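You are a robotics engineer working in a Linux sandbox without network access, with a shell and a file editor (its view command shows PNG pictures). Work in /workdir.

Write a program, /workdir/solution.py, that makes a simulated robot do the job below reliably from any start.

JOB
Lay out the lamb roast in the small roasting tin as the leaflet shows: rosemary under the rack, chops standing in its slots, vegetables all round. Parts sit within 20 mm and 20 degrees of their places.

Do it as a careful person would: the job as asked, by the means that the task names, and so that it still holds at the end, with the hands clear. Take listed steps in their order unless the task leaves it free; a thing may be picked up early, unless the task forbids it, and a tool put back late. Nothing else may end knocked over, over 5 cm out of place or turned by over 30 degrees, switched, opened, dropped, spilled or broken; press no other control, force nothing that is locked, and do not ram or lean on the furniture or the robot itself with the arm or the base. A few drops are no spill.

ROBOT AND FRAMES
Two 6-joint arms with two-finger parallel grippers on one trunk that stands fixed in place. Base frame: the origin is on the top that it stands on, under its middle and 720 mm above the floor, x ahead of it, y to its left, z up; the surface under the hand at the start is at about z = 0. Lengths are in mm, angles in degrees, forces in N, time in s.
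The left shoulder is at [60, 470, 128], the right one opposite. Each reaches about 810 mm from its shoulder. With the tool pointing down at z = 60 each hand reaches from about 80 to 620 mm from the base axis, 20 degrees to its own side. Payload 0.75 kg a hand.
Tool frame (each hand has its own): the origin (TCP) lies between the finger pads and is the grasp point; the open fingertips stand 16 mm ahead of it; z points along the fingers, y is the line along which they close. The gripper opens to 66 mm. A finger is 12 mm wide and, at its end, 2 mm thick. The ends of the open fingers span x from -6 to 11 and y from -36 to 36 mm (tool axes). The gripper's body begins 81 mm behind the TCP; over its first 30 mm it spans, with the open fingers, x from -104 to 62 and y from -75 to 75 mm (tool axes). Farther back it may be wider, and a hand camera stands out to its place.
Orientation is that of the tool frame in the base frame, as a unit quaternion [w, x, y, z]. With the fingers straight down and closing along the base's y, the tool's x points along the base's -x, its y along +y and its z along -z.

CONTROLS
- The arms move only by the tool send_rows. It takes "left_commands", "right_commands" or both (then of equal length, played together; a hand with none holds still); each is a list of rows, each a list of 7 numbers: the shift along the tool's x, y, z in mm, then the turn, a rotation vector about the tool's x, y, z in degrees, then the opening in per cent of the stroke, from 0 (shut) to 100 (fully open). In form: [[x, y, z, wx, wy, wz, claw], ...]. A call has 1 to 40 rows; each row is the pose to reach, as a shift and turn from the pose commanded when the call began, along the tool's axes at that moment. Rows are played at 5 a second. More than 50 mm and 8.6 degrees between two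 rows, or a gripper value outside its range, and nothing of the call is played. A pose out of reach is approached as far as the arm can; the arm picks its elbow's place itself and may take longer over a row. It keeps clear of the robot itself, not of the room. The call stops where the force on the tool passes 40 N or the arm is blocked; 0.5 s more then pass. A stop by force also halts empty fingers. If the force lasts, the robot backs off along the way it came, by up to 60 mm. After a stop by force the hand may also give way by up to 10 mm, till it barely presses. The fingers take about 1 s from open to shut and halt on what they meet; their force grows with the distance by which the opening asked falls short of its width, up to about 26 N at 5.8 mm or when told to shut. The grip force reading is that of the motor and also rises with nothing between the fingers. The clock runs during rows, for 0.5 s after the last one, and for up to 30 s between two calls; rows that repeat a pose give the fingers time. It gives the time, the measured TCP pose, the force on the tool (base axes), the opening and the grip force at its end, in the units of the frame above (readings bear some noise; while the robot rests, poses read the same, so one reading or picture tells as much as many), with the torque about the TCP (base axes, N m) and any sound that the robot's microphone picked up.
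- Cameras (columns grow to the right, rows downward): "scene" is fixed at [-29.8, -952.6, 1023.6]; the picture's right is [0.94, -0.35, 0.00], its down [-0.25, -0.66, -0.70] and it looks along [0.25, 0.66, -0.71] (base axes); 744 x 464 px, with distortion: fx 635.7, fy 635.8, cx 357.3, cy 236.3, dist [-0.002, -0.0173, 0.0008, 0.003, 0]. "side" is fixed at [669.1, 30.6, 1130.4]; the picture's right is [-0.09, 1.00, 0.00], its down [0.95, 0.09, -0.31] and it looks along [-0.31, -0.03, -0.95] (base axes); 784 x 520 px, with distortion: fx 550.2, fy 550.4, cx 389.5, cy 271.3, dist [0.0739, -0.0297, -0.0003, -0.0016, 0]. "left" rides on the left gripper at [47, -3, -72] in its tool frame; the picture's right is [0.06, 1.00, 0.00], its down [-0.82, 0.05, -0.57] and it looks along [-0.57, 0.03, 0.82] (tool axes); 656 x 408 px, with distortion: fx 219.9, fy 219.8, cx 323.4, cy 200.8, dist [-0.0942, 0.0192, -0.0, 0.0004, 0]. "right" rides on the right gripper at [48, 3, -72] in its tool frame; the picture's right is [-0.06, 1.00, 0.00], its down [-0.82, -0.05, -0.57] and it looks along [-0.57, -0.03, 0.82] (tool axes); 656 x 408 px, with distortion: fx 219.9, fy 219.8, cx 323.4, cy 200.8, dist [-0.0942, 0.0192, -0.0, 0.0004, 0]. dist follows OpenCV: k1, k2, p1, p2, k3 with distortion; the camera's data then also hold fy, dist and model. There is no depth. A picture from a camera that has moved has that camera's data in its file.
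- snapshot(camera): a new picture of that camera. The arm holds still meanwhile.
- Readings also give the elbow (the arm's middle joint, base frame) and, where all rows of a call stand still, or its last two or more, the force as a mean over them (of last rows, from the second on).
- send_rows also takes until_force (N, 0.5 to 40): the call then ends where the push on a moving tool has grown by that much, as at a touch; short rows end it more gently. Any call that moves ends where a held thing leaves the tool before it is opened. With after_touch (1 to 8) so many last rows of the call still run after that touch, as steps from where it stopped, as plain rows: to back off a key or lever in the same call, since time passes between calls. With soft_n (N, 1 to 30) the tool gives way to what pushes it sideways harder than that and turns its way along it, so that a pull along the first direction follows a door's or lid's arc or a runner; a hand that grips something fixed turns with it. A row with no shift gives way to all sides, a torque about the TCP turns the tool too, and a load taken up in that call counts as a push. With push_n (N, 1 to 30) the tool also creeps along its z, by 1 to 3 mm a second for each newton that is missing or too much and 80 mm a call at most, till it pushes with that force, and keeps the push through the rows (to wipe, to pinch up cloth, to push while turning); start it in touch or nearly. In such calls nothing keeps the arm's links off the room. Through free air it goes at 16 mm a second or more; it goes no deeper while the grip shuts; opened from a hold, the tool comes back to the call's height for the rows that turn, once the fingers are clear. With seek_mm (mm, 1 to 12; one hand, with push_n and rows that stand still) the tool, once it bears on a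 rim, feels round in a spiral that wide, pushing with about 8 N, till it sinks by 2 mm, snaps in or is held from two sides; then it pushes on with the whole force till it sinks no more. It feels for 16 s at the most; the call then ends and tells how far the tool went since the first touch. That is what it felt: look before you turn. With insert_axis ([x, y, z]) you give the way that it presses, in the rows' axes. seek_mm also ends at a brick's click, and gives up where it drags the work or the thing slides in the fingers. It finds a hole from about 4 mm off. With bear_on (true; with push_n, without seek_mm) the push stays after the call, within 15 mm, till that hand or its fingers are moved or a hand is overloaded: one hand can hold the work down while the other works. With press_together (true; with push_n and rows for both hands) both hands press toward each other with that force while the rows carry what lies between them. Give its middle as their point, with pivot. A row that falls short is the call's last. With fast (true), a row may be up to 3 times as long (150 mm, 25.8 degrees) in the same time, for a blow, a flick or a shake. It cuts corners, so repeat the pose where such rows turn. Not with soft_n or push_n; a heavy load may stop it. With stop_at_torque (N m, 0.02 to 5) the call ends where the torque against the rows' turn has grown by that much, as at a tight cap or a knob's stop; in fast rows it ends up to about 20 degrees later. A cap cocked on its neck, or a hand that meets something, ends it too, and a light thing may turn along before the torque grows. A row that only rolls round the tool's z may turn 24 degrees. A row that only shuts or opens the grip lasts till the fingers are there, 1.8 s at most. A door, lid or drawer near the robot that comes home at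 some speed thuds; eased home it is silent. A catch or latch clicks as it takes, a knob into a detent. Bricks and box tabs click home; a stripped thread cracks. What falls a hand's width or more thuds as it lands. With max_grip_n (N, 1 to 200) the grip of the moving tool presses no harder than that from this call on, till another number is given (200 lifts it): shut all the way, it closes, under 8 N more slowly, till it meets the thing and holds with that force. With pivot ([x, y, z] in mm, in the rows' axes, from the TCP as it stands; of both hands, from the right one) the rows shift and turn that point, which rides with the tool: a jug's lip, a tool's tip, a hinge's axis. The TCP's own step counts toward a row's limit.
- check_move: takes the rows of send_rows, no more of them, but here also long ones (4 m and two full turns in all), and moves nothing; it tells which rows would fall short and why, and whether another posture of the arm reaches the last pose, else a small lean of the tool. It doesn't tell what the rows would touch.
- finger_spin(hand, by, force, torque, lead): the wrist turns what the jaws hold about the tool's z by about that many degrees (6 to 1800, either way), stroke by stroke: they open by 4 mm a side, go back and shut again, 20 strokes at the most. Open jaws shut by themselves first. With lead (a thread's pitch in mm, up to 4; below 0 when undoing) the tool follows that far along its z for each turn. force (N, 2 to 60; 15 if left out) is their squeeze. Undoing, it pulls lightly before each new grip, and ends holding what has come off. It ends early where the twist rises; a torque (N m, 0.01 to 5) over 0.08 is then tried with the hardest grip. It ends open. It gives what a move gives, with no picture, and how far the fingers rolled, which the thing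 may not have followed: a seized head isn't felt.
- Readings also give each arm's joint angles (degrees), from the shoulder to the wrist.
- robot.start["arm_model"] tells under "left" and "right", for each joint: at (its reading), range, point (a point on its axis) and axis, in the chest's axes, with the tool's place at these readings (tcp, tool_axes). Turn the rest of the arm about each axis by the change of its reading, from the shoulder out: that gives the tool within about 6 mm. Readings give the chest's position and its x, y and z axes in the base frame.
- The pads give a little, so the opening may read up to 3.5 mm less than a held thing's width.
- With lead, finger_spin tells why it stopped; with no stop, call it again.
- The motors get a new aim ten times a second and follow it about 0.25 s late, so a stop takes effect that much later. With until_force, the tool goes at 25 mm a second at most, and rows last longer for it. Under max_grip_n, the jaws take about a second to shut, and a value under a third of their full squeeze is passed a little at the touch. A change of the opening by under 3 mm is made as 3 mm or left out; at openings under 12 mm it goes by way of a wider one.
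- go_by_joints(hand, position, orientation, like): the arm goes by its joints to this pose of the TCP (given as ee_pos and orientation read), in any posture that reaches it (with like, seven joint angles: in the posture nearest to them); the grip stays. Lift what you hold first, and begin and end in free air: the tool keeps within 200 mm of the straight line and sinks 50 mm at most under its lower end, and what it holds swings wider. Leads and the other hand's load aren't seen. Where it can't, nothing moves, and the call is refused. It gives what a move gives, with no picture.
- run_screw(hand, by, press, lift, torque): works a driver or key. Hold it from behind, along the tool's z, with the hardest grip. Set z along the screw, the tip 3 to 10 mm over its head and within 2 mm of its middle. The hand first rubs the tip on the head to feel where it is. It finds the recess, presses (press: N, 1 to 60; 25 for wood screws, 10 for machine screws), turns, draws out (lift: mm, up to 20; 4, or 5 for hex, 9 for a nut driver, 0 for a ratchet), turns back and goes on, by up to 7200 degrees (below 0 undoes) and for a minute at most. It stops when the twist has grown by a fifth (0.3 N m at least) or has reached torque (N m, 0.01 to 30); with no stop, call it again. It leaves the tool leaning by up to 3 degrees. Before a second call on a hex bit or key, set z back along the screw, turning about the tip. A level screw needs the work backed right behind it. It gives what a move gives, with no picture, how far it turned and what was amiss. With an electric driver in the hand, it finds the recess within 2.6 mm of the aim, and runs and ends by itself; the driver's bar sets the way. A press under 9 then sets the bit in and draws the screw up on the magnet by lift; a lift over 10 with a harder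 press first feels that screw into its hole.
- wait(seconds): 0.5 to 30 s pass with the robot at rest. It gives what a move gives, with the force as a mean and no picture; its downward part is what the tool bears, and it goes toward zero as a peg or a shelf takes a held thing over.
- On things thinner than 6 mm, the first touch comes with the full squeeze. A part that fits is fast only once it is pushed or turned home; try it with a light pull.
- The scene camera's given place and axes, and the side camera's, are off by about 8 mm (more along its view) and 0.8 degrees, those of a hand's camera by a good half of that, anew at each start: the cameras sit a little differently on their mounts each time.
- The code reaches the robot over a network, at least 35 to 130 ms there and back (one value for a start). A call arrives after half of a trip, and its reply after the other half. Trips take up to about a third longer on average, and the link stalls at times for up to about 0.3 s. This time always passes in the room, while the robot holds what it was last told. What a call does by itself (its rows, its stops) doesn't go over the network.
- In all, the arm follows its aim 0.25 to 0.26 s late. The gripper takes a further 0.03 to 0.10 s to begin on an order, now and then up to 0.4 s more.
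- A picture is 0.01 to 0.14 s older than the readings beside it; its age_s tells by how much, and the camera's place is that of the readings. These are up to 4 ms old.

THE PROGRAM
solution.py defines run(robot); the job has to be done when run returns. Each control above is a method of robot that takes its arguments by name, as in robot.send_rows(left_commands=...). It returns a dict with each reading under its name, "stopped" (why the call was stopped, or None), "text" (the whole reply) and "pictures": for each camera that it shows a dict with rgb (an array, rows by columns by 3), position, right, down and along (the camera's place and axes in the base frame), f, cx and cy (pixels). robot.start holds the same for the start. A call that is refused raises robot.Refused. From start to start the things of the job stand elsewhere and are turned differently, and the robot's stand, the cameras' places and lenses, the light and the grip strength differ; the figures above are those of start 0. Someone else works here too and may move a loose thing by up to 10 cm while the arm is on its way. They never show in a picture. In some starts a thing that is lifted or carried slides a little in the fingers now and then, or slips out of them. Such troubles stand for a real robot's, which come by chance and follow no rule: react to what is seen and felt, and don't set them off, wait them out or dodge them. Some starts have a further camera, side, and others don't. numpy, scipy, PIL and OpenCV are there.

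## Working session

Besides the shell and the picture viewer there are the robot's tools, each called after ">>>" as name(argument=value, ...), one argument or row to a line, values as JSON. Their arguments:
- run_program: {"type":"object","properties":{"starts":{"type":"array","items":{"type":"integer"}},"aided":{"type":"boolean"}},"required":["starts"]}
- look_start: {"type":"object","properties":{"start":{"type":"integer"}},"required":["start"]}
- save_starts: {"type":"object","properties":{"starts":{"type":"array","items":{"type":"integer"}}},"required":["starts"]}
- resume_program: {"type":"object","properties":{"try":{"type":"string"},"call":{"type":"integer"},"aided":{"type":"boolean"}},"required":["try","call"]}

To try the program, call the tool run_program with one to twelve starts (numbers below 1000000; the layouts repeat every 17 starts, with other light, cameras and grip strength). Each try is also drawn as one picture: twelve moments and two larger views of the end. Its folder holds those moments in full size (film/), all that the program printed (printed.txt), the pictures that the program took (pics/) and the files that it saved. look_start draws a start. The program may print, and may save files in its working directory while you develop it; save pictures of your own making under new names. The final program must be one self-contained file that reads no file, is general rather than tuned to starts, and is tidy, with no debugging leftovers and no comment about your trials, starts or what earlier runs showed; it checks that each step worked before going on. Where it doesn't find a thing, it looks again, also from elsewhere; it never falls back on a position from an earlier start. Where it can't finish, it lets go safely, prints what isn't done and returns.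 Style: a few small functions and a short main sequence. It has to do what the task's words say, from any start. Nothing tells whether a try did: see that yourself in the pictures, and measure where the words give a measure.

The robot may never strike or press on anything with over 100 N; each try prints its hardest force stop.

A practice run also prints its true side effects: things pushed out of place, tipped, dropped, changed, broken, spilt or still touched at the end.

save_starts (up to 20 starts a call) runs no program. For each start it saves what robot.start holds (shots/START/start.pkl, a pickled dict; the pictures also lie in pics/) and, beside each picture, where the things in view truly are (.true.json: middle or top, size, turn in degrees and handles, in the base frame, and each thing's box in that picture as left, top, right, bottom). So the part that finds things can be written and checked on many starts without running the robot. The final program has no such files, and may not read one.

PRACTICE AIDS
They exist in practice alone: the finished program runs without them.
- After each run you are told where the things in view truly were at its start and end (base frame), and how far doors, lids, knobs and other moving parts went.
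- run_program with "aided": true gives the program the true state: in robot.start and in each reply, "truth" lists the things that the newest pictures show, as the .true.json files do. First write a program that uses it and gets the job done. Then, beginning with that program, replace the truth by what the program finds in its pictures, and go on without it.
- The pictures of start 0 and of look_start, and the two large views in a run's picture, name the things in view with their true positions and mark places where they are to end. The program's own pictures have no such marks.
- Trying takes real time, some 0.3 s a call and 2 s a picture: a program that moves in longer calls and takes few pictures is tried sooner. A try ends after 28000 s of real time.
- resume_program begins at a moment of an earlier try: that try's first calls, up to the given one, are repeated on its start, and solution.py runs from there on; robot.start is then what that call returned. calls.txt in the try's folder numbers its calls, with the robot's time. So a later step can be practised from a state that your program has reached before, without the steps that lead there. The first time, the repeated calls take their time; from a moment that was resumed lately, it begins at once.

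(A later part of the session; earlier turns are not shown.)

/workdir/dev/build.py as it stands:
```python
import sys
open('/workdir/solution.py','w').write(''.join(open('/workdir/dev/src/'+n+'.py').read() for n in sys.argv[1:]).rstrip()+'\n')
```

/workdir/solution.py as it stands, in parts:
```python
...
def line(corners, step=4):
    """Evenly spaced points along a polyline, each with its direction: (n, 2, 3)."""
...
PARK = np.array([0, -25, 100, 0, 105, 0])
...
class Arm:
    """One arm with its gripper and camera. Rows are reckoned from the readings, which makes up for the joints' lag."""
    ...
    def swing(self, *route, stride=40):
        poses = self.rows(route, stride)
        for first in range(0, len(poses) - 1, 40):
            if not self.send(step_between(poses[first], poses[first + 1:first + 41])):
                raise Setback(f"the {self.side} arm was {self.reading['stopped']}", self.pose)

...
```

```bash
cd /workdir/dev; cp ../solution.py /tmp/keep.py; cat > src/exp4.py <<'E'
def run(robot):
    arm = Arm(robot, "right"); arm.swing(PARK)
    for q in ([19.3, 30, 40, 0, 106.9, 28.2], [19.3, 55.8, 18.7, 0, 106.9, 28.2], [19.5, 41.7, 52.2, 0, 89.2, 29.8], [19.3, 55.8, 18.7, 0, 106.9, 28.2], [19.5, 44, 50.2, 0, 89.2, 29.8]):
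        arm.swing(np.array(q)); line = [arm.reading["right_ee_pos"]]
        for n in range(3):
            p = robot.snapshot(camera="right")["pictures"]["right"]; line.append(np.round(p["position"], 1).tolist())
            arm.reading = robot.wait(seconds=0.7)
        print(line, arm.reading["right_ee_pos"])
E
python build.py 10_geometry 20_views 30_parts 40_finding 50_planning 60_arm exp4
```

```text
(no output)
```

>>> run_program(
  starts=[90],
  aided=true,
)

```text
start 90: the program ran to its end; ended at 32 s after 36 calls; force stops 0; side effects: none; picture: runs/020_start90/film.png
truly, at the start (base frame, mm): small roasting tin middle [340.0, 60.0, 23.0], turned -90.0 degrees; long rosemary sprig middle [121.0, 227.0, 5.0], turned -67.0 degrees; long rosemary sprig middle [425.0, 399.0, 17.0], turned 1.0 degrees; wire chop rack middle [599.0, 413.0, 29.0], turned -18.0 degrees; lamb chop middle [238.0, 520.0, 23.0], turned -15.0 degrees; lamb chop middle [328.0, 520.0, 23.0], turned -17.0 degrees; lamb chop middle [414.0, 515.0, 23.0], turned -14.0 degrees; lamb chop middle [231.0, 370.0, 23.0], turned 165.0 degrees; lamb chop middle [308.0, 367.0, 23.0], turned 162.0 degrees; potato round middle [162.0, 63.0, 12.0], turned 7.0 degrees; potato round middle [143.0, -325.0, 12.0], turned -158.0 degrees; potato round middle [400.0, -444.0, 12.0], turned 46.0 degrees; potato round middle [545.0, -397.0, 19.0], turned -3.0 degrees; tomato half middle [290.0, -305.0, 26.0], turned -166.0 degrees; tomato half middle [140.0, -233.0, 14.0], turned -2.0 degrees; tomato half middle [517.0, -8.0, 14.0], turned -64.0 degrees
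truly, at the end (base frame, mm): small roasting tin middle [340.0, 60.0, 23.0], turned -90.0 degrees; long rosemary sprig middle [121.0, 227.0, 5.0], turned -67.0 degrees; long rosemary sprig middle [425.0, 399.0, 17.0], turned 1.0 degrees; wire chop rack middle [599.0, 413.0, 29.0], turned -18.0 degrees; lamb chop middle [238.0, 520.0, 23.0], turned -15.0 degrees; lamb chop middle [328.0, 520.0, 23.0], turned -17.0 degrees; lamb chop middle [414.0, 515.0, 23.0], turned -14.0 degrees; lamb chop middle [231.0, 370.0, 23.0], turned 165.0 degrees; lamb chop middle [308.0, 367.0, 23.0], turned 162.0 degrees; potato round middle [162.0, 63.0, 12.0], turned 7.0 degrees; potato round middle [143.0, -325.0, 12.0], turned -158.0 degrees; potato round middle [400.0, -444.0, 12.0], turned 46.0 degrees; potato round middle [545.0, -397.0, 19.0], turned -3.0 degrees; tomato half middle [290.0, -305.0, 26.0], turned -166.0 degrees; tomato half middle [140.0, -233.0, 14.0], turned -2.0 degrees; tomato half middle [517.0, -8.0, 14.0], turned -64.0 degrees
[[522.2, -306.8, 258.1], [473.5, -297.4, 328.2], [473.6, -297.4, 328.3], [473.8, -297.4, 328.3]] [523.0, -306.6, 258.5]
[[596.4, -283.8, 111.6], [552.8, -272.6, 186.1], [552.5, -273.0, 204.1], [552.5, -273.0, 203.7]] [598.5, -283.2, 131.6]
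[[559.3, -293.1, 93.2], [517.1, -280.4, 166.6], [516.5, -280.6, 163.4], [517.4, -280.1, 165.1]] [559.0, -293.0, 90.9]
[[594.0, -281.8, 114.2], [551.3, -270.3, 186.5], [551.9, -270.2, 191.0], [551.5, -270.2, 189.4]] [594.7, -281.4, 116.4]
[[568.4, -291.2, 93.8], [524.7, -279.1, 167.0], [523.7, -279.4, 163.5], [524.7, -279.1, 165.1]] [568.0, -291.2, 91.7]
```

```bash
cd /workdir/dev; wc -l src/*; cat b.sh
```

```text
   87 src/10_geometry.py
  149 src/20_views.py
  164 src/30_parts.py
  244 src/40_finding.py
  166 src/50_planning.py
   85 src/60_arm.py
  374 src/70_job.py
    6 src/cache.py
   32 src/debug.py
   39 src/exp1.py
   26 src/exp2.py
   22 src/exp3.py
    8 src/exp4.py
   30 src/probe_survey.py
 1432 total
cd /workdir/dev; python build.py 10_geometry 20_views 30_parts 40_finding 50_planning 60_arm 70_job debug; python -m py_compile ../solution.py
```

```bash
cd /workdir/dev; cat src/10_geometry* src/20_views* src/30_parts*
```

```text
"""Lay out the lamb roast in the roasting tin as the leaflet shows.

The hand cameras survey the table, which also calibrates the arms. Each part is then found by
its outline, carried to its place and checked there. Lengths are in mm, angles in degrees, and
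a pose is a 4 x 4 matrix.
"""
import copy
import itertools
from contextlib import suppress
from dataclasses import dataclass, field, replace

import cv2
import numpy as np
from scipy import ndimage
from scipy.spatial import cKDTree
from scipy.spatial.transform import Rotation

# ---------------------------------------------------------------- poses and kinematics

X, Y, Z = range(3)
ELBOW = 2
SHOULDER = {"left": (60, 470, 128), "right": (60, -470, 128)}
MIRROR = {"left": np.array([-1, 1, 1, -1, 1, -1]), "right": np.ones(6)}
UPPER_ARM, FOREARM, HAND = (60, 300), 300, 199.7
LOWEST = np.array([-110, -60, 15, -115, 15, -168])
HIGHEST = np.array([88, 68, 160, 115, 122, 168])


def turn(axis, degrees):
    angle = np.radians(degrees)
    i, j = (axis + 1) % 3, (axis + 2) % 3
    pose = np.tile(np.eye(4), np.shape(angle) + (1, 1))
    pose[..., i, i] = pose[..., j, j] = np.cos(angle)
    pose[..., j, i], pose[..., i, j] = np.sin(angle), -np.sin(angle)
    return pose


def shift(x=0, y=0, z=0):
    step = np.stack(np.broadcast_arrays(x, y, z), -1)
    pose = np.tile(np.eye(4), step.shape[:-1] + (1, 1))
    pose[..., :3, 3] = step
    return pose


def nudge(step):
    """The poses that shift by step[:3] and turn by the rotation vector step[3:]."""
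    pose = shift(*step[..., :3].T)
    pose[..., :3, :3] = Rotation.from_rotvec(step[..., 3:], degrees=True).as_matrix()
    return pose


def step_between(start, end):
    """Shift and rotation vector from one pose to another, in the axes of the first."""
    change = np.linalg.inv(start) @ end
    rotation = Rotation.from_matrix(change[..., :3, :3]).as_rotvec(degrees=True)
    return np.concatenate([change[..., :3, 3], rotation], -1)


def apply(pose, points):
    return points @ np.swapaxes(pose[..., :3, :3], -1, -2) + pose[..., None, :3, 3]


def length(vectors):
    return np.linalg.norm(vectors, axis=-1)


def forward(side, joints):
    """Tool pose for the six joint angles."""
    q = np.moveaxis(joints * MIRROR[side], -1, 0)
    elbow = shift(*SHOULDER[side]) @ turn(Z, q[0]) @ turn(Y, q[1]) @ shift(UPPER_ARM[0], 0, UPPER_ARM[1])
    wrist = elbow @ turn(Y, q[2]) @ shift(z=FOREARM)
    return wrist @ turn(Z, q[3]) @ turn(Y, q[4]) @ turn(Z, q[5]) @ shift(z=HAND)


def inverse(side, pose):
    """Joint angles for a tool pose; out of reach, the elbow comes out straight, past its limit."""
    x, y, z = np.moveaxis(pose[..., :3, 3] - HAND * pose[..., :3, Z] - SHOULDER[side], -1, 0)
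    upper, crook = np.hypot(*UPPER_ARM), np.arctan2(*UPPER_ARM)
    bend = np.arccos(np.clip((x * x + y * y + z * z - upper ** 2 - FOREARM ** 2) / (2 * upper * FOREARM), -1, 1))
    rise = np.arctan2(np.hypot(x, y), z) - np.arctan2(FOREARM * np.sin(bend), upper + FOREARM * np.cos(bend))
    arm = np.degrees([np.arctan2(y, x), rise - crook, bend + crook])
    rest = turn(Y, -arm[1] - arm[2]) @ turn(Z, -arm[0]) @ pose
    wrist = np.degrees([np.arctan2(rest[..., 1, 2], rest[..., 0, 2]), np.arccos(np.clip(rest[..., 2, 2], -1, 1)),
                        np.arctan2(rest[..., 2, 1], -rest[..., 2, 0])])
    return np.stack([*arm, *wrist], -1) * MIRROR[side]


# ---------------------------------------------------------------- pictures and calibration

FINGERS_IN_PICTURE = [[(0, 180), (130, 165), (250, 135), (268, 175), (190, 408), (0, 408)],
                      [(656, 180), (530, 165), (395, 135), (378, 175), (455, 408), (656, 408)]]
CLEAR = cv2.fillPoly(np.ones((408, 656), np.uint8), np.array(FINGERS_IN_PICTURE), 0)
FINGER_COLOUR = np.array([1.03, 1, 0.97])
LEAFLET = shift(x=590) @ turn(Y, -50)
ARM_SPREAD = [2.5, .5, .5, 4, 2.5, 3.5, 4, 4, 4, .4, .4, .4, 3, 3, 3]
JOINT_PLAY = 0.08


def plane(pose, half_x, half_y, pitch=1.0):
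    """A grid of points round a pose, in its x-y plane; columns run along x and rows along y."""
    x, y = np.meshgrid(np.arange(-half_x, half_x + pitch / 2, pitch), np.arange(-half_y, half_y + pitch / 2, pitch))
    return pose[:3, 3] + x[..., None] * pose[:3, X] + y[..., None] * pose[:3, Y]


def lookup(image, pixels):
    return cv2.remap(image, pixels.astype(np.float32), None, cv2.INTER_LINEAR)


def solve(errors, spread, widths):
    """Robust least squares with a prior spread per unknown; errors beyond a width count less."""
    unknowns, unit = np.zeros(len(spread)), np.eye(len(spread))
    for width in widths:
        error = errors(unknowns * spread)
        slope = np.stack([(errors((unknowns + 1e-3 * row) * spread) - error) / 1e-3 for row in unit])
        weight = 1 / (width ** 2 + error ** 2)
        unknowns -= np.linalg.solve(slope * weight @ slope.T + unit, slope @ (weight * error) + unknowns)
    return unknowns * spread


def true_tool(side, joints, flaws):
    """The tool's pose given an arm's flaws: six joint offsets, the camera's seat, the base's shift."""
    return shift(*flaws[12:]) @ forward(side, joints + flaws[:6])


class View:
    """A hand camera's picture and the pose from which it was taken."""

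    def __init__(self, side, joints, picture, flaws):
        self.side, self.joints, self.rgb, self.clear = side, joints, picture["rgb"], CLEAR
        self.focus, self.centre = np.array([picture["f"], picture["fy"]]), np.array([picture["cx"], picture["cy"]])
        self.dist = np.array(picture["dist"], float)
        told = shift(*picture["position"])
        told[:3, :3] = Rotation.from_matrix(np.transpose([picture[k] for k in ("right", "down", "along")])).as_matrix()
        self.seat = np.linalg.inv(forward(side, joints)) @ told
        self.pose = true_tool(side, joints, flaws) @ nudge(flaws[6:12]) @ self.seat

    def project(self, points):
        """Pixels of a 2-d array of points, and how well each is seen (0: not at all)."""
        local = (points - self.pose[:3, 3]) @ self.pose[:3, :3]
        distance = length(local)
        flat = local[..., :2] / np.maximum(local[..., 2], 0.4 * distance)[..., None]
        radius = (flat ** 2).sum(-1, keepdims=True)
        pixels = flat * (1 + self.dist[0] * radius + self.dist[1] * radius ** 2) * self.focus + self.centre
        seen = (lookup(self.clear, pixels) > 0) & (local[..., 2] > 0.4 * distance)
        steepness = (self.pose[Z, 3] - points[..., Z]) / distance
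        return pixels, seen * np.clip(steepness / 0.3 - 1.2, 0, 1) * (300 / distance) ** 2

    def without(self, bodies):
        """The same view, blind where convex bodies (each an array of points) are in the way."""
        view = copy.copy(self)
        view.clear = self.clear.copy()
        for points in bodies:
            pixels = np.clip(self.project(points[None])[0][0], -2000, 2000)
            cv2.fillConvexPoly(view.clear, cv2.convexHull(pixels.astype(np.int32)), 0)
        return view


def white_balance(views):
    """Gains that take a camera's colour cast away, judged by the grey fingers in its pictures."""
    fingers = np.concatenate([view.rgb[CLEAR == 0][::20] + 1.0 for view in views])
    gains = FINGER_COLOUR / np.median(fingers / fingers.mean(1, keepdims=True), 0)
    return gains / gains.max()


def features(view):
    """SIFT features on the table and the leaflet, each seen as from straight above: points, descriptors."""
    grey = cv2.createCLAHE(2.0, (4, 4)).apply(cv2.cvtColor(view.rgb, cv2.COLOR_RGB2GRAY))
    sift = cv2.SIFT_create(1200, contrastThreshold=0.02, enable_precise_upscale=True)
    points, descriptors = np.zeros((0, 3)), np.zeros((0, 128), np.float32)
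    table = shift(330, view.pose[Y, 3], 10)
    for pose, grid in (table, plane(table, 330, 450)), (LEAFLET, plane(LEAFLET @ shift(150, -70), 150, 350)):
        pixels, quality = view.project(grid)
        mask = cv2.erode((quality > 0.1).astype(np.uint8), np.ones((11, 11)))
        keys, found = sift.detectAndCompute(lookup(grey, pixels), mask)
        if keys:
            small = np.array([key.size < 22 for key in keys])
            points = np.r_[points, grid[0, 0] + cv2.KeyPoint_convert(keys)[small] @ pose[:3, :2].T]
            descriptors = np.r_[descriptors, np.sqrt(found / found.sum(1, keepdims=True))[small]]
    return points, descriptors


def match_features(views):
    """Pairs of view numbers, and the two rays (in the cameras' axes) of each feature seen in both."""
    found = [features(view) for view in views]
    pairs, rays = [], []
    for i, j in itertools.combinations(range(len(views)), 2):
        (points_i, codes_i), (points_j, codes_j) = found[i], found[j]
        if min(len(points_i), len(points_j)) < 8:
            continue
        unlike = np.where(length(points_i[:, None] - points_j) < 110, 2 - 2 * codes_i @ codes_j.T, 2)
        best, (first, second) = unlike.argmin(1), np.partition(unlike, 1, 1)[:, :2].T
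        good = (first < np.minimum(0.6 * second, 0.22)) & (unlike.argmin(0)[best] == np.arange(len(best)))
        ends = np.stack([points_i[good], points_j[best[good]]], 1)
        move = ends[:, 0] - ends[:, 1]
        ends = ends[(length(move[:, None] - move) < 20).sum(1) >= 4][:150]
        pairs += [(i, j)] * len(ends)
        rays.append(np.stack([apply(np.linalg.inv(views[k].pose), ends[:, n]) for n, k in enumerate((i, j))], 1))
    rays = np.concatenate(rays)
    return np.array(pairs), rays / length(rays)[..., None]


def cross_rays(poses, pairs, rays):
    """Where each pair of rays comes closest, and by how many pixels it misses."""
    origin, way = poses[pairs][..., :3, 3], np.einsum("npij,npj->npi", poses[pairs][..., :3, :3], rays)
    base, normal = origin[:, 1] - origin[:, 0], np.cross(way[:, 0], way[:, 1])
    leverage = np.hypot(length(np.cross(base, way[:, 0])), length(np.cross(base, way[:, 1])))
    depth = (np.cross(base, way[:, 1]) * normal).sum(1) / (normal ** 2).sum(1)
    return origin[:, 0] + depth[:, None] * way[:, 0], 250 * (base * normal).sum(1) / leverage


def calibrate(views):
    """Find the arms' flaws that make the views agree; corrects the views and returns the flaws."""
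    pairs, rays = match_features(views)
    joints, seats = np.array([view.joints for view in views]), np.array([view.seat for view in views])

    def poses(unknowns):
        play = np.resize(unknowns[30:], joints.shape)
        result = np.empty_like(seats)
        for side, flaws in zip(SHOULDER, unknowns[:30].reshape(2, -1)):
            own = np.array([view.side == side for view in views])
            result[own] = true_tool(side, (joints + play)[own], flaws) @ nudge(flaws[6:12]) @ seats[own]
        return result

    def errors(unknowns):
        points, misses = cross_rays(poses(unknowns), pairs, rays)
        return misses

    rough = solve(errors, np.tile(ARM_SPREAD, 2), np.geomspace(20, 1, 12))
    spread = np.r_[np.tile(ARM_SPREAD, 2), np.full(joints.size, JOINT_PLAY)]
    rough = np.r_[rough, np.zeros(joints.size)]
    unknowns = rough + solve(lambda change: errors(rough + change), spread, [1, .7, .5, .5])
    for view, pose in zip(views, poses(unknowns)):
        view.pose = pose
    return dict(zip(SHOULDER, unknowns[:30].reshape(2, -1)))


# ---------------------------------------------------------------- the parts' shapes

def line(corners, step=4):
    """Evenly spaced points along a polyline, each with its direction: (n, 2, 3)."""
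    corners = np.array(corners, float)
    way = np.r_[0, np.cumsum(length(np.diff(corners, axis=0)))]
    marks = np.linspace(0, way[-1], int(way[-1] / step) + 2)
    ends = np.stack([np.interp(marks, way, axis) for axis in corners.T], -1)
    pieces = np.diff(ends, axis=0)
    return np.stack([ends[:-1] + pieces / 2, pieces / length(pieces)[:, None]], 1)


def ring(half_x, half_y, radius, z, step=4):
    """A level rectangle with rounded corners; a circle where the radius equals the half sizes."""
    angles = np.radians(np.arange(2.5, 366, 5))
    way = np.c_[np.cos(angles), np.sin(angles)]
    return line(np.c_[np.sign(way) * [half_x - radius, half_y - radius] + radius * way, np.full(len(way), z)], step)


def at_x(x, outline, step=4):
    return line([(x, y, z) for y, z in outline], step)


def colouring(inside, outside=np.zeros((0, 3))):
    """Points with a weight each: positive where a part's hue belongs, negative where it does not."""
    return np.r_[np.c_[inside, np.full(len(inside), 1 / len(inside))],
                 np.c_[outside, np.full(len(outside), -1 / max(1, len(outside)))]]


def grasps_at(spot, depth, ways, leans):
    """Tool poses that have a spot so deep ahead of the TCP: turned about its z, leaning about the closing line."""
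    return np.array([spot @ turn(Z, way) @ turn(Y, 180 + angle) @ shift(-2, 0, -depth) for way in ways for angle in leans])


@dataclass(eq=False)
class Kind:
    """A kind of part, in a frame under its middle as it is to stand."""
    name: str
    count: int
    edges: np.ndarray                   # sharp edges and wires, as from line()
    body: np.ndarray                    # points on its surface
    coloured: np.ndarray                # as from colouring()
    hue: tuple                          # its hue, by how much that may differ, its least saturation; or None
    share: float                        # how much of it shows that hue at the least
    least: float                        # the least match of its outline that counts as having found it
    level: float                        # height of its clearest outline as it lies
    symmetry: int                       # equal turns about z that leave it looking the same
    convex: bool = False                # known by its silhouette too
    rest: np.ndarray = field(default_factory=shift)                 # how it lies on a flat top
    upright: object = None              # the kind that it becomes when it is stood up
    lookalikes: list = field(default_factory=list)                  # other poses that it is taken for
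    grasps: np.ndarray = None           # tool poses on it
    opening: float = 66                 # finger gap to come down with
    width: float = 66                   # the widest finger gap that means a proper hold
    release: float = 66                 # finger gap to let go with
    force: float = 5.5
    play: float = 4                     # by how much it may be turned from what is expected
    sure: float = 0.8                   # the belief that close views have to give
    leeway: float = 11                  # set down farther off than this (mm or degrees), it is set down again
    hover: float = 35                   # height from which the hand has to come straight down

    @property
    def turns(self):
        return turn(Z, np.arange(self.symmetry) * 360 / self.symmetry)


def tin_kind():
    edges = np.r_[ring(177, 137, 35, 44, 10), ring(167.7, 127.7, 26, 45, 10)]
    walls = [ring(160 + k, 120 + k, 18 + k, z) for k, z in ((0, 4), (2, 14), (4, 24), (6, 34), (8, 44), (17, 44))]
    return Kind("tin", 1, edges, np.concatenate(walls)[:, 0], colouring(edges[:, 0]), None, 0.1, 0.45, 45, 2, play=1)


def rack_kind():
    arch = [(-38, 22), (-38, 50), (-32, 56), (32, 56), (38, 50), (38, 22)]
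    wires = [at_x(x, wire, 6) for x in np.linspace(-77.5, 77.5, 6)
             for wire in (arch, [(-38, 39), (38, 39)], [(-38, 20), (38, 20)])]
    wires = np.concatenate(wires + [line([(-77.5, y, 22), (77.5, y, 22)], 6) for y in (-38, -17, 0, 17, 38)])
    return Kind("rack", 1, wires, wires[:, 0], colouring(wires[::3, 0]), None, 0.5, 0.18, 21, 2,
                lookalikes=[shift(x, y) for x, y in ((31, 0), (-31, 0), (15, 0), (-15, 0), (0, 19), (0, -19))],
                grasps=grasps_at(shift(z=48), 0, [90], range(-45, 46, 5)), opening=50, width=40, release=44, force=20, play=1.5, sure=1.45, leeway=7)


def chop_kinds():
    """A chop lying on either face, and one standing on its foot: they look different and are taken differently."""
    meat = [(-15, 62), (-18, 68), (-24, 53), (-28, 33), (-27, 5), (-23, 0), (22, 0), (27, 2), (28, 9), (23, 11),
            (20, 27), (13, 37), (-2, 48), (-11, 58)]
    fat = [(29, 9), (28, 23), (21, 36), (7, 48), (-3, 58), (-13, 69)]
    bone = np.array([(-19, 68), (-16, 83), (-11, 98), (-6, 108), (-3, 115)])
    edgewise, flatwise = [at_x(0, bone + offset) for offset in ((-4.3, 1.3), (4.3, -1.3))], [at_x(x, bone) for x in (-4.6, 4.6)]
    tip = ring(5, 5, 5, 116, 1.5) + [[0, -3, 0], [0, 0, 0]]
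    body = np.concatenate([at_x(x, meat[1:8] + fat) for x in (-11, -4, 4, 11)] + edgewise + flatwise)[:, 0]
    foot, strip, back = (np.concatenate([line([(side * min(10.7, 15.5 - z / 8), y, z) for y, z in wire]) for side in (-1, 1)])
                         for wire in (meat[1:9], fat, fat[2:]))
    top = np.concatenate(flatwise + edgewise + [tip])
    edges = np.r_[top, strip, strip, foot, line([(-9, 29, 18), (9, 29, 18)], 2)]
    standing = Kind("chop", 5, edges, body, colouring(edges[:, 0]), None, 0.1, 0.3, 45, 1, opening=40, width=14, release=18, force=20, play=8,
                    hover=65, grasps=grasps_at(shift(0, -11, 98), 2, (90, 270), range(-50, 51, 10)))
    racked = replace(standing, edges=np.r_[top, back, back], least=0.22)
    red = [(-20, 50), (-22, 6), (18, 6), (13, 26), (-12, 45), (-8, 15), (5, 18)]
    lying = [Kind("chop", 5, np.concatenate([at_x(11 * up, meat), at_x(11 * up, fat)] + edgewise), body,
                  colouring(at_x(11 * up, red, 8)[:, 0]), (355, 14, 0.08), 0.6, 0.36, 22, 1, upright=standing,
                  rest=shift(58 * up, 0, 11) @ turn(Y, -90 * up), lookalikes=[shift(z=20) @ turn(Y, 22 * up) @ shift(z=-20), turn(Z, 22), turn(Z, -22)],
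                  opening=34, width=14, release=30, force=20,
                  grasps=grasps_at(shift(0, -11, 98) @ turn(X, -20), 7, (0, 180), range(-130, 131, 10))) for up in (-1, 1)]
    return standing, racked, *lying


def sprig_kind():
    stalk = line([(-55, 4, 4), (-35, -1, 4), (-5, -6, 4), (25, -2, 4), (52, 6, 4)])
    stem, leafy = stalk[:4], stalk[5:]
    needles = [np.stack([leafy[:, 0] + [0, 5 * side, 1], leafy[:, 1] @ turn(Z, -15 * side)[:3, :3]], 1)
               for side in (-1, 1)]
    green, body, round_it = (np.concatenate([leafy[:, 0] + [0, y, z] for y in (-width, width)])
                             for width, z in ((3.5, 1), (8, 4), (16, 0)))
    plain = np.concatenate([round_it] + [stem[:2, 0], [(60, 8, 4), (63, 9, 4)]] * 4)
    over, back = shift(0, -6, 9) @ turn(X, 180), shift(17, -6) @ turn(Z, 180)
    return Kind("sprig", 2, np.concatenate([stem] * 3 + needles), np.r_[stalk[:, 0] * [1, 1, 0], body], colouring(green, plain),
                (80, 30, 0.08), 1, 0.1, 5, 1, lookalikes=[over, back, back @ over],
                opening=44, width=26, release=32, force=4, hover=25,
                grasps=np.concatenate([grasps_at(shift(x, 0, 1), 16, (0, 180), range(-50, 51, 5)) for x in (0, -20, 22)]))


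def vegetable_kind(name, count, hue, share, rings, inner=None):
    """A round piece from its rings, bottom to top; or a hollow one with an inner rim."""
    body, top = np.concatenate(rings)[:, 0], rings[-1]
    height = top[0, 0, Z]
    tilts = [shift(z=height / 2) @ turn(Z, way) @ turn(Y, 40) @ turn(Z, -way) @ shift(z=-height / 2)
             for way in range(0, 360, 72)]
    symmetry = 24 if inner is None else 4
    grasps = grasps_at(shift(z=height / 2 + 2), 7, [0] if inner is None else [0, 45], range(-45, 46, 5))
    edges, coloured = (top, body[::3] * [.92, .92, 1]) if inner is None else (np.r_[top, inner], top[:, 0] * [.88, .88, 1])
    return Kind(name, count, edges, body, colouring(coloured), hue, share, 0.48, height, symmetry, True,
                lookalikes=tilts, grasps=grasps, opening=64, width=55, release=57)


def circles(*profile):
    return [ring(radius, radius, radius, z, 6) for radius, z in profile]


TIN, RACK, SPRIG = tin_kind(), rack_kind(), sprig_kind()
STANDING_CHOP, RACKED_CHOP, CHOP, TURNED_CHOP = chop_kinds()
POTATO = vegetable_kind("potato", 4, (55, 20, 0.06), 0.12, circles((20, 0), (22.3, 5), (23, 12), (22.3, 19), (20, 24)))
TOMATO = vegetable_kind("tomato", 4, (16, 15, 0.28), 0.2, circles((12, 0), (18, 4), (22, 10), (23.5, 18), (24, 28)))
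ONION = vegetable_kind("onion", 2, (325, 22, 0.08), 0.27, circles((22, 0), (24, 8), (24, 15), (24, 22)))
PEPPER = vegetable_kind("pepper", 2, (72, 18, 0.08), 0.38, [ring(23.3, 23.3, 16.5, z, 5) for z in (0, 7, 14, 20)],
                        ring(18, 18, 11, 20, 5))
FAMILIES = [TIN], [CHOP, TURNED_CHOP], [PEPPER, ONION, TOMATO, POTATO], [SPRIG], [RACK]


@dataclass(eq=False)
class Part:
    kind: Kind
    pose: np.ndarray
    belief: float = 0                   # how well the pictures bear it out; over 1 counts as found

    @property
    def points(self):
        return apply(self.pose, self.kind.body)

    @property
    def middle(self):
        return self.points.mean(0)
```

```bash
cd /workdir/dev; cat src/40_finding* 
```

```text
# ---------------------------------------------------------------- finding the parts

MAP = plane(shift(), 1100, 1100, 10)


def cells(points):
    """Rows and columns of the map at which points lie."""
    return tuple(np.clip(np.round(points[..., axis] / 10).astype(int) + 110, 0, 220) for axis in (Y, X))


def edge_field(image, pitch):
    """Edge strength (0 to 1) as a complex number whose phase is twice the angle across the edge."""
    soft = cv2.GaussianBlur(np.sqrt(image.astype(np.float32)), (0, 0), max(0.6, 0.5 / pitch))
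    slope = (cv2.Sobel(soft, -1, 1, 0) + 1j * cv2.Sobel(soft, -1, 0, 1)) / (8 * pitch)
    energy = (np.abs(slope) ** 2).sum(-1).astype(np.float32)
    doubled = (slope ** 2).sum(-1) / (0.6 * energy + cv2.GaussianBlur(energy, (0, 0), 3 / pitch) + 0.02)
    return np.dstack([doubled.real, doubled.imag]).astype(np.float32)


def hue_match(image, hue, pitch):
    """How well (0 to 1) a kind's hue shows near each pixel; for bare metal, how well any edge does."""
    if hue is None:
        return ndimage.maximum_filter(length(edge_field(image, pitch)), 1 + 2 * round(2.5 / pitch)) / 1.5
    hsv = cv2.cvtColor(image.astype(np.float32), cv2.COLOR_RGB2HSV)
    off = (hsv[..., 0] - hue[0] + 180) % 360 - 180
    match = np.exp(-(off / hue[1]) ** 4) * np.clip((hsv[..., 1] - hue[2]) / 0.2, 0, 1)
    return ndimage.maximum_filter(cv2.GaussianBlur(match, (0, 0), 1 / pitch), 1 + 2 * round(2.5 / pitch))


def across(directions):
    """The edge field's value that an edge along each 2-d direction gives."""
    x, y = directions[..., 0], directions[..., 1]
    return np.stack([y * y - x * x, -2 * x * y], -1) / (x * x + y * y + 1e-6)[..., None]


def belief(kind, edges, colour):
    return edges / kind.least * np.clip(colour / kind.share, 0, 1) ** 2


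def seeds(kind, views, centre, half_x, half_y, count, pitch=2.0):
    """The likeliest poses of a kind in a region, by matching its outline to the views seen from above."""
    found = []
    for support in (0,) if kind in (TIN, RACK) else (0, 12):
        grid = plane(shift(*centre[:2], support + kind.level), half_x, half_y, pitch)
        total, weights = np.zeros(grid.shape, np.float32), np.full(grid.shape[:2], 0.02, np.float32)
        for view in views:
            pixels, quality = view.project(grid)
            image = lookup(view.rgb, pixels)
            quality = ndimage.minimum_filter(quality, 3) ** 2
            total += np.dstack([edge_field(image, pitch), hue_match(image, kind.hue, pitch)]) * quality[..., None]
            weights += quality
        layers = cv2.split(cv2.GaussianBlur(total / weights[..., None], (0, 0), 1))
        size = length(kind.body - kind.body.mean(0)).max()
        yaws = np.arange(0, 360 / kind.symmetry, 15 if kind.symmetry > 4 else 350 / size)
        poses = turn(Z, yaws) @ kind.rest
        scores = []
        for pose in poses:
            real, imaginary, colour = (cv2.filter2D(layer, -1, stamp, borderType=cv2.BORDER_CONSTANT)
                                       for layer, stamp in zip(layers, template(kind, pose, pitch)))
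            scores.append(belief(kind, real + imaginary, colour))
        scores = np.array(scores)
        best, which = scores.max(0), scores.argmax(0)
        peaks = np.argwhere(best == ndimage.maximum_filter(best, 11))
        found += [(best[i, j], shift(*grid[i, j, :2], support) @ poses[which[i, j]]) for i, j in peaks if best[i, j] > 0.05]
    return distinct([pose for _, pose in sorted(found, key=lambda pair: -pair[0])], count)


def distinct(poses, count):
    """The first few of some poses that lie well apart."""
    chosen = []
    for pose in poses:
        if len(chosen) < count and all(length(pose[:2, 3] - other[:2, 3]) > 25 for other in chosen):
            chosen.append(pose)
    return chosen


def template(kind, pose, pitch):
    """What a kind's outline and colour look like from above: three filter kernels."""
    points, directions = apply(pose, kind.edges[:, 0]), kind.edges[:, 1] @ pose[:3, :3].T
    level = np.abs(points[:, Z] - kind.level) < 12
    reach = int((length(points[:, :2]).max() + 15) / pitch)
    stamps = np.zeros((2 * reach + 1, 2 * reach + 1, 3), np.float32)

    def pixels(spots):
        return tuple(np.round(spots[:, 1::-1] / pitch).astype(int).T + reach)

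    np.add.at(stamps[..., :2], pixels(points[level]), across(directions[level]) / level.sum())
    np.add.at(stamps[..., 2], pixels(apply(pose, kind.coloured[:, :3])), kind.coloured[:, 3])
    return cv2.split(stamps)


class Closeup:
    """A view's picture of one part, as a camera aimed straight at it would take it."""

    def __init__(self, view, kind, middle, radius):
        self.pitch = max(0.7, radius / 130)
        sight = middle - view.pose[:3, 3]
        self.distance = length(sight)
        aim = shift(*middle)
        aim[:3, :3] = Rotation.align_vectors([sight], [[0, 0, 1]])[0].as_matrix()
        self.to_camera, self.radius = np.linalg.inv(aim), radius
        pixels, quality = view.project(plane(aim, radius, radius, self.pitch))
        self.image = lookup(view.rgb, pixels)
        seen = ndimage.minimum_filter(quality > 0, 5)
        self.weight = np.minimum(300 / self.distance, 2) ** 2
        self.layers = np.dstack([edge_field(self.image, self.pitch), hue_match(self.image, kind.hue, self.pitch), seen]) * seen[..., None]
        self.layers = self.layers.astype(np.float32)

    def pixels(self, poses, points):
        local = apply((self.to_camera @ poses).astype(np.float32), points.astype(np.float32))
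        return (local[..., :2] / (1 + local[..., 2:] / self.distance) + self.radius) / self.pitch

    def judge(self, kind, poses, blur):
        """For each pose: mean edge agreement, the share of the edges in view, and the same two for the hue."""
        layers = cv2.GaussianBlur(self.layers, (0, 0), blur / self.pitch)
        spots = self.pixels(poses, kind.edges[:, 0])
        wanted = across(self.pixels(poses, kind.edges.sum(1)) - spots)
        if kind.convex:
            angles = np.linspace(0, 2 * np.pi, 32, endpoint=False)
            ways = np.c_[np.cos(angles), np.sin(angles)].astype(np.float32)
            body = self.pixels(poses, kind.body)
            outmost = (ways @ body.transpose(0, 2, 1)).argmax(-1)
            spots = np.concatenate([spots, np.take_along_axis(body, outmost[..., None], 1)], 1)
            wanted = np.concatenate([wanted, np.broadcast_to(-across(ways), (len(poses), 32, 2))], 1)
        edges, hues = lookup(layers, spots), lookup(layers, self.pixels(poses, kind.coloured[:, :3]))
        return np.stack([(edges[..., :2] * wanted).sum(-1).mean(1), edges[..., 3].mean(1),
                         hues[..., 2] @ kind.coloured[:, 3], hues[..., 3] @ kind.coloured[:, 3].clip(0)])


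def best_views(views, points):
    quality = [view.project(np.array([points], float))[1].mean() for view in views]
    return [views[k] for k in np.argsort(quality)[::-1][:6] if quality[k] > 0.03]


def in_view(part, views):
    """The share of a part that the views show well."""
    return np.mean(sum(view.project(part.points[None])[1] for view in views) > 0.8)


def fit(kind, pose, views, spread):
    """Adjust a pose within a spread (shifts and turns in base axes) till the outline suits the views.

    Returns the part there, with the belief that edges and colour give it.
    """
    middle = apply(pose, kind.body).mean(0)
    radius = length(kind.body - kind.body.mean(0)).max() + 3 * spread[0] + 5
    closeups = [Closeup(view, kind, middle, radius) for view in best_views(views, apply(pose, kind.body))]
    if not closeups:
        return Part(kind, pose)
    looks = RACKED_CHOP if kind is STANDING_CHOP and pose[Z, 3] > 18 else kind
    spread, random = np.array(spread, float), np.random.default_rng(0)
    mean, scatter = np.zeros(6), np.eye(6)
    for blur in np.geomspace(max(1.5, spread[0] / 1.5), 0.7, 12):
        tries = np.r_[[mean], random.multivariate_normal(mean, scatter, 160)]
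        poses = shift(*middle) @ nudge(tries * spread) @ shift(*-middle) @ pose
        edges, seen, hue, hue_seen = sum(closeup.weight * closeup.judge(looks, poses, blur) for closeup in closeups)
        edges, hue = edges / (seen[0] + 0.02), (hue + 0.05 * kind.share) / (hue_seen[0] + 0.05)
        score = edges + 0.3 * kind.share * hue - 0.002 * (tries ** 2).sum(1)
        elite = tries[np.argsort(score)[-16:]]
        mean, scatter = elite.mean(0), 0.75 * np.cov(elite.T) + 0.25 * scatter
    return Part(kind, poses[0], belief(looks, edges[0], hue[0]))


def locate(kind, pose, views):
    """Fit a part that lies flat near a pose. Where that is not convincing, try the poses that it may be taken for."""
    spread = (3, 3, 3, 0, 0, 1.5 if kind is TIN else 5)
    part = fit(kind, pose, views, spread)
    if kind is RACK:
        return best_slot(part, views)
    if kind is SPRIG or 0.4 < part.belief < 1.7:
        spread, pose = (spread, part.pose) if kind is SPRIG else ((3, 3, 4, 10, 10, 8), pose)
        others = [fit(kind, pose @ change, views, spread) for change in kind.lookalikes]
        return max([part] + [other for other in others if other.belief > 1.1 * part.belief], key=lambda p: p.belief)
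    return part


def best_slot(rack, views):
    """A rack looks much the same shifted by a slot or a rail: shift it as long as it then fits better."""
    others = [fit(RACK, rack.pose @ change, views, (3, 3, 2, 0, 0, 3)) for change in RACK.lookalikes if rack.belief > 0.6]
    best = max([rack] + others, key=lambda part: part.belief)
    return best_slot(best, views) if best.belief > 1.04 * rack.belief else rack


def standing_seeds(views, spot):
    """The likeliest poses of a standing chop round a spot, of many tried at random."""
    closeups = [Closeup(view, STANDING_CHOP, np.r_[spot[:2], 50], 200) for view in best_views(views, [[*spot[:2], 50]])]
    x, y, yaw = np.random.uniform([-120, -120, 0], [120, 120, 360], (30000, 3)).T
    poses = shift(spot[X] + x, spot[Y] + y, np.random.choice([0, 0, 12], len(x))) @ turn(Z, yaw)
    scores = []
    for some in np.split(poses, 10):
        edges, seen, *_ = sum((closeup.judge(STANDING_CHOP, some, 2.5) for closeup in closeups), np.zeros((4, 1)))
        scores.append(edges / (seen + 0.5))
    return distinct(poses[np.argsort(-np.concatenate(scores))[:300]], 8)


def find_parts(views, known=(), slots=(), spots=()):
    """The known parts and those that the views show besides, at most as many of each name as the job has.

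    A chop can only be standing in one of the slots, or near one of the spots where the hand has been at work.
    """
    parts = list(known)

    def missing(kind):
        return kind.count > sum(part.kind.name == kind.name for part in parts)

    def possible(part):
        others = [] if part.kind in (TIN, RACK) else [other for other in parts if other.kind not in (TIN, RACK, SPRIG)]
        others += [other for other in parts if other.kind is part.kind]
        return (missing(part.kind) and in_view(part, views) > 0.6
                and all(length((part.middle - other.middle)[:2]) > 22 for other in others))

    def add(guesses):
        guesses = [fit(guess.kind, guess.pose, views, (3, 3, 3, 0, 0, 3)) for guess in filter(possible, guesses)]
        for guess in filter(possible, sorted(guesses, key=lambda guess: -guess.belief)):
            part = locate(guess.kind, guess.pose, views)
            if part.belief > 1 and possible(part):
                parts.append(part)

    add(Part(STANDING_CHOP, slot) for slot in slots)
    for family in FAMILIES:
        add(Part(kind, pose) for kind in filter(missing, family)
            for pose in seeds(kind, views, (345, -70), 345, 760, 2 * kind.count + 5))
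    for spot in spots:
        if missing(STANDING_CHOP):
            add(Part(STANDING_CHOP, pose) for pose in standing_seeds(views, spot))
    return parts


def bare_ground(views, tin):
    """A map of where the table shows the plain colour which it has round the tin."""
    colour = np.full(MAP.shape, 1e-9)
    for view in views:
        pixels, quality = view.project(MAP)
        colour += lookup(cv2.blur(view.rgb, (5, 5)), pixels) * quality[..., None] ** 3
    tint = colour / colour.sum(-1, keepdims=True)
    beyond = (np.abs(apply(np.linalg.inv(tin.pose), MAP)[..., :2]) - [177, 137]).max(-1)
    plain = np.median(tint[(beyond > 0) & (beyond < 100)], 0)
    for _ in range(4):
        bare = (length(tint - plain) < 0.04) & (MAP[..., X] > 40)
        nearby = ndimage.gaussian_filter(tint * bare[..., None], (8, 8, 0)) + 1e-3 * plain
        plain = nearby / nearby.sum(-1, keepdims=True)
    return bare
```

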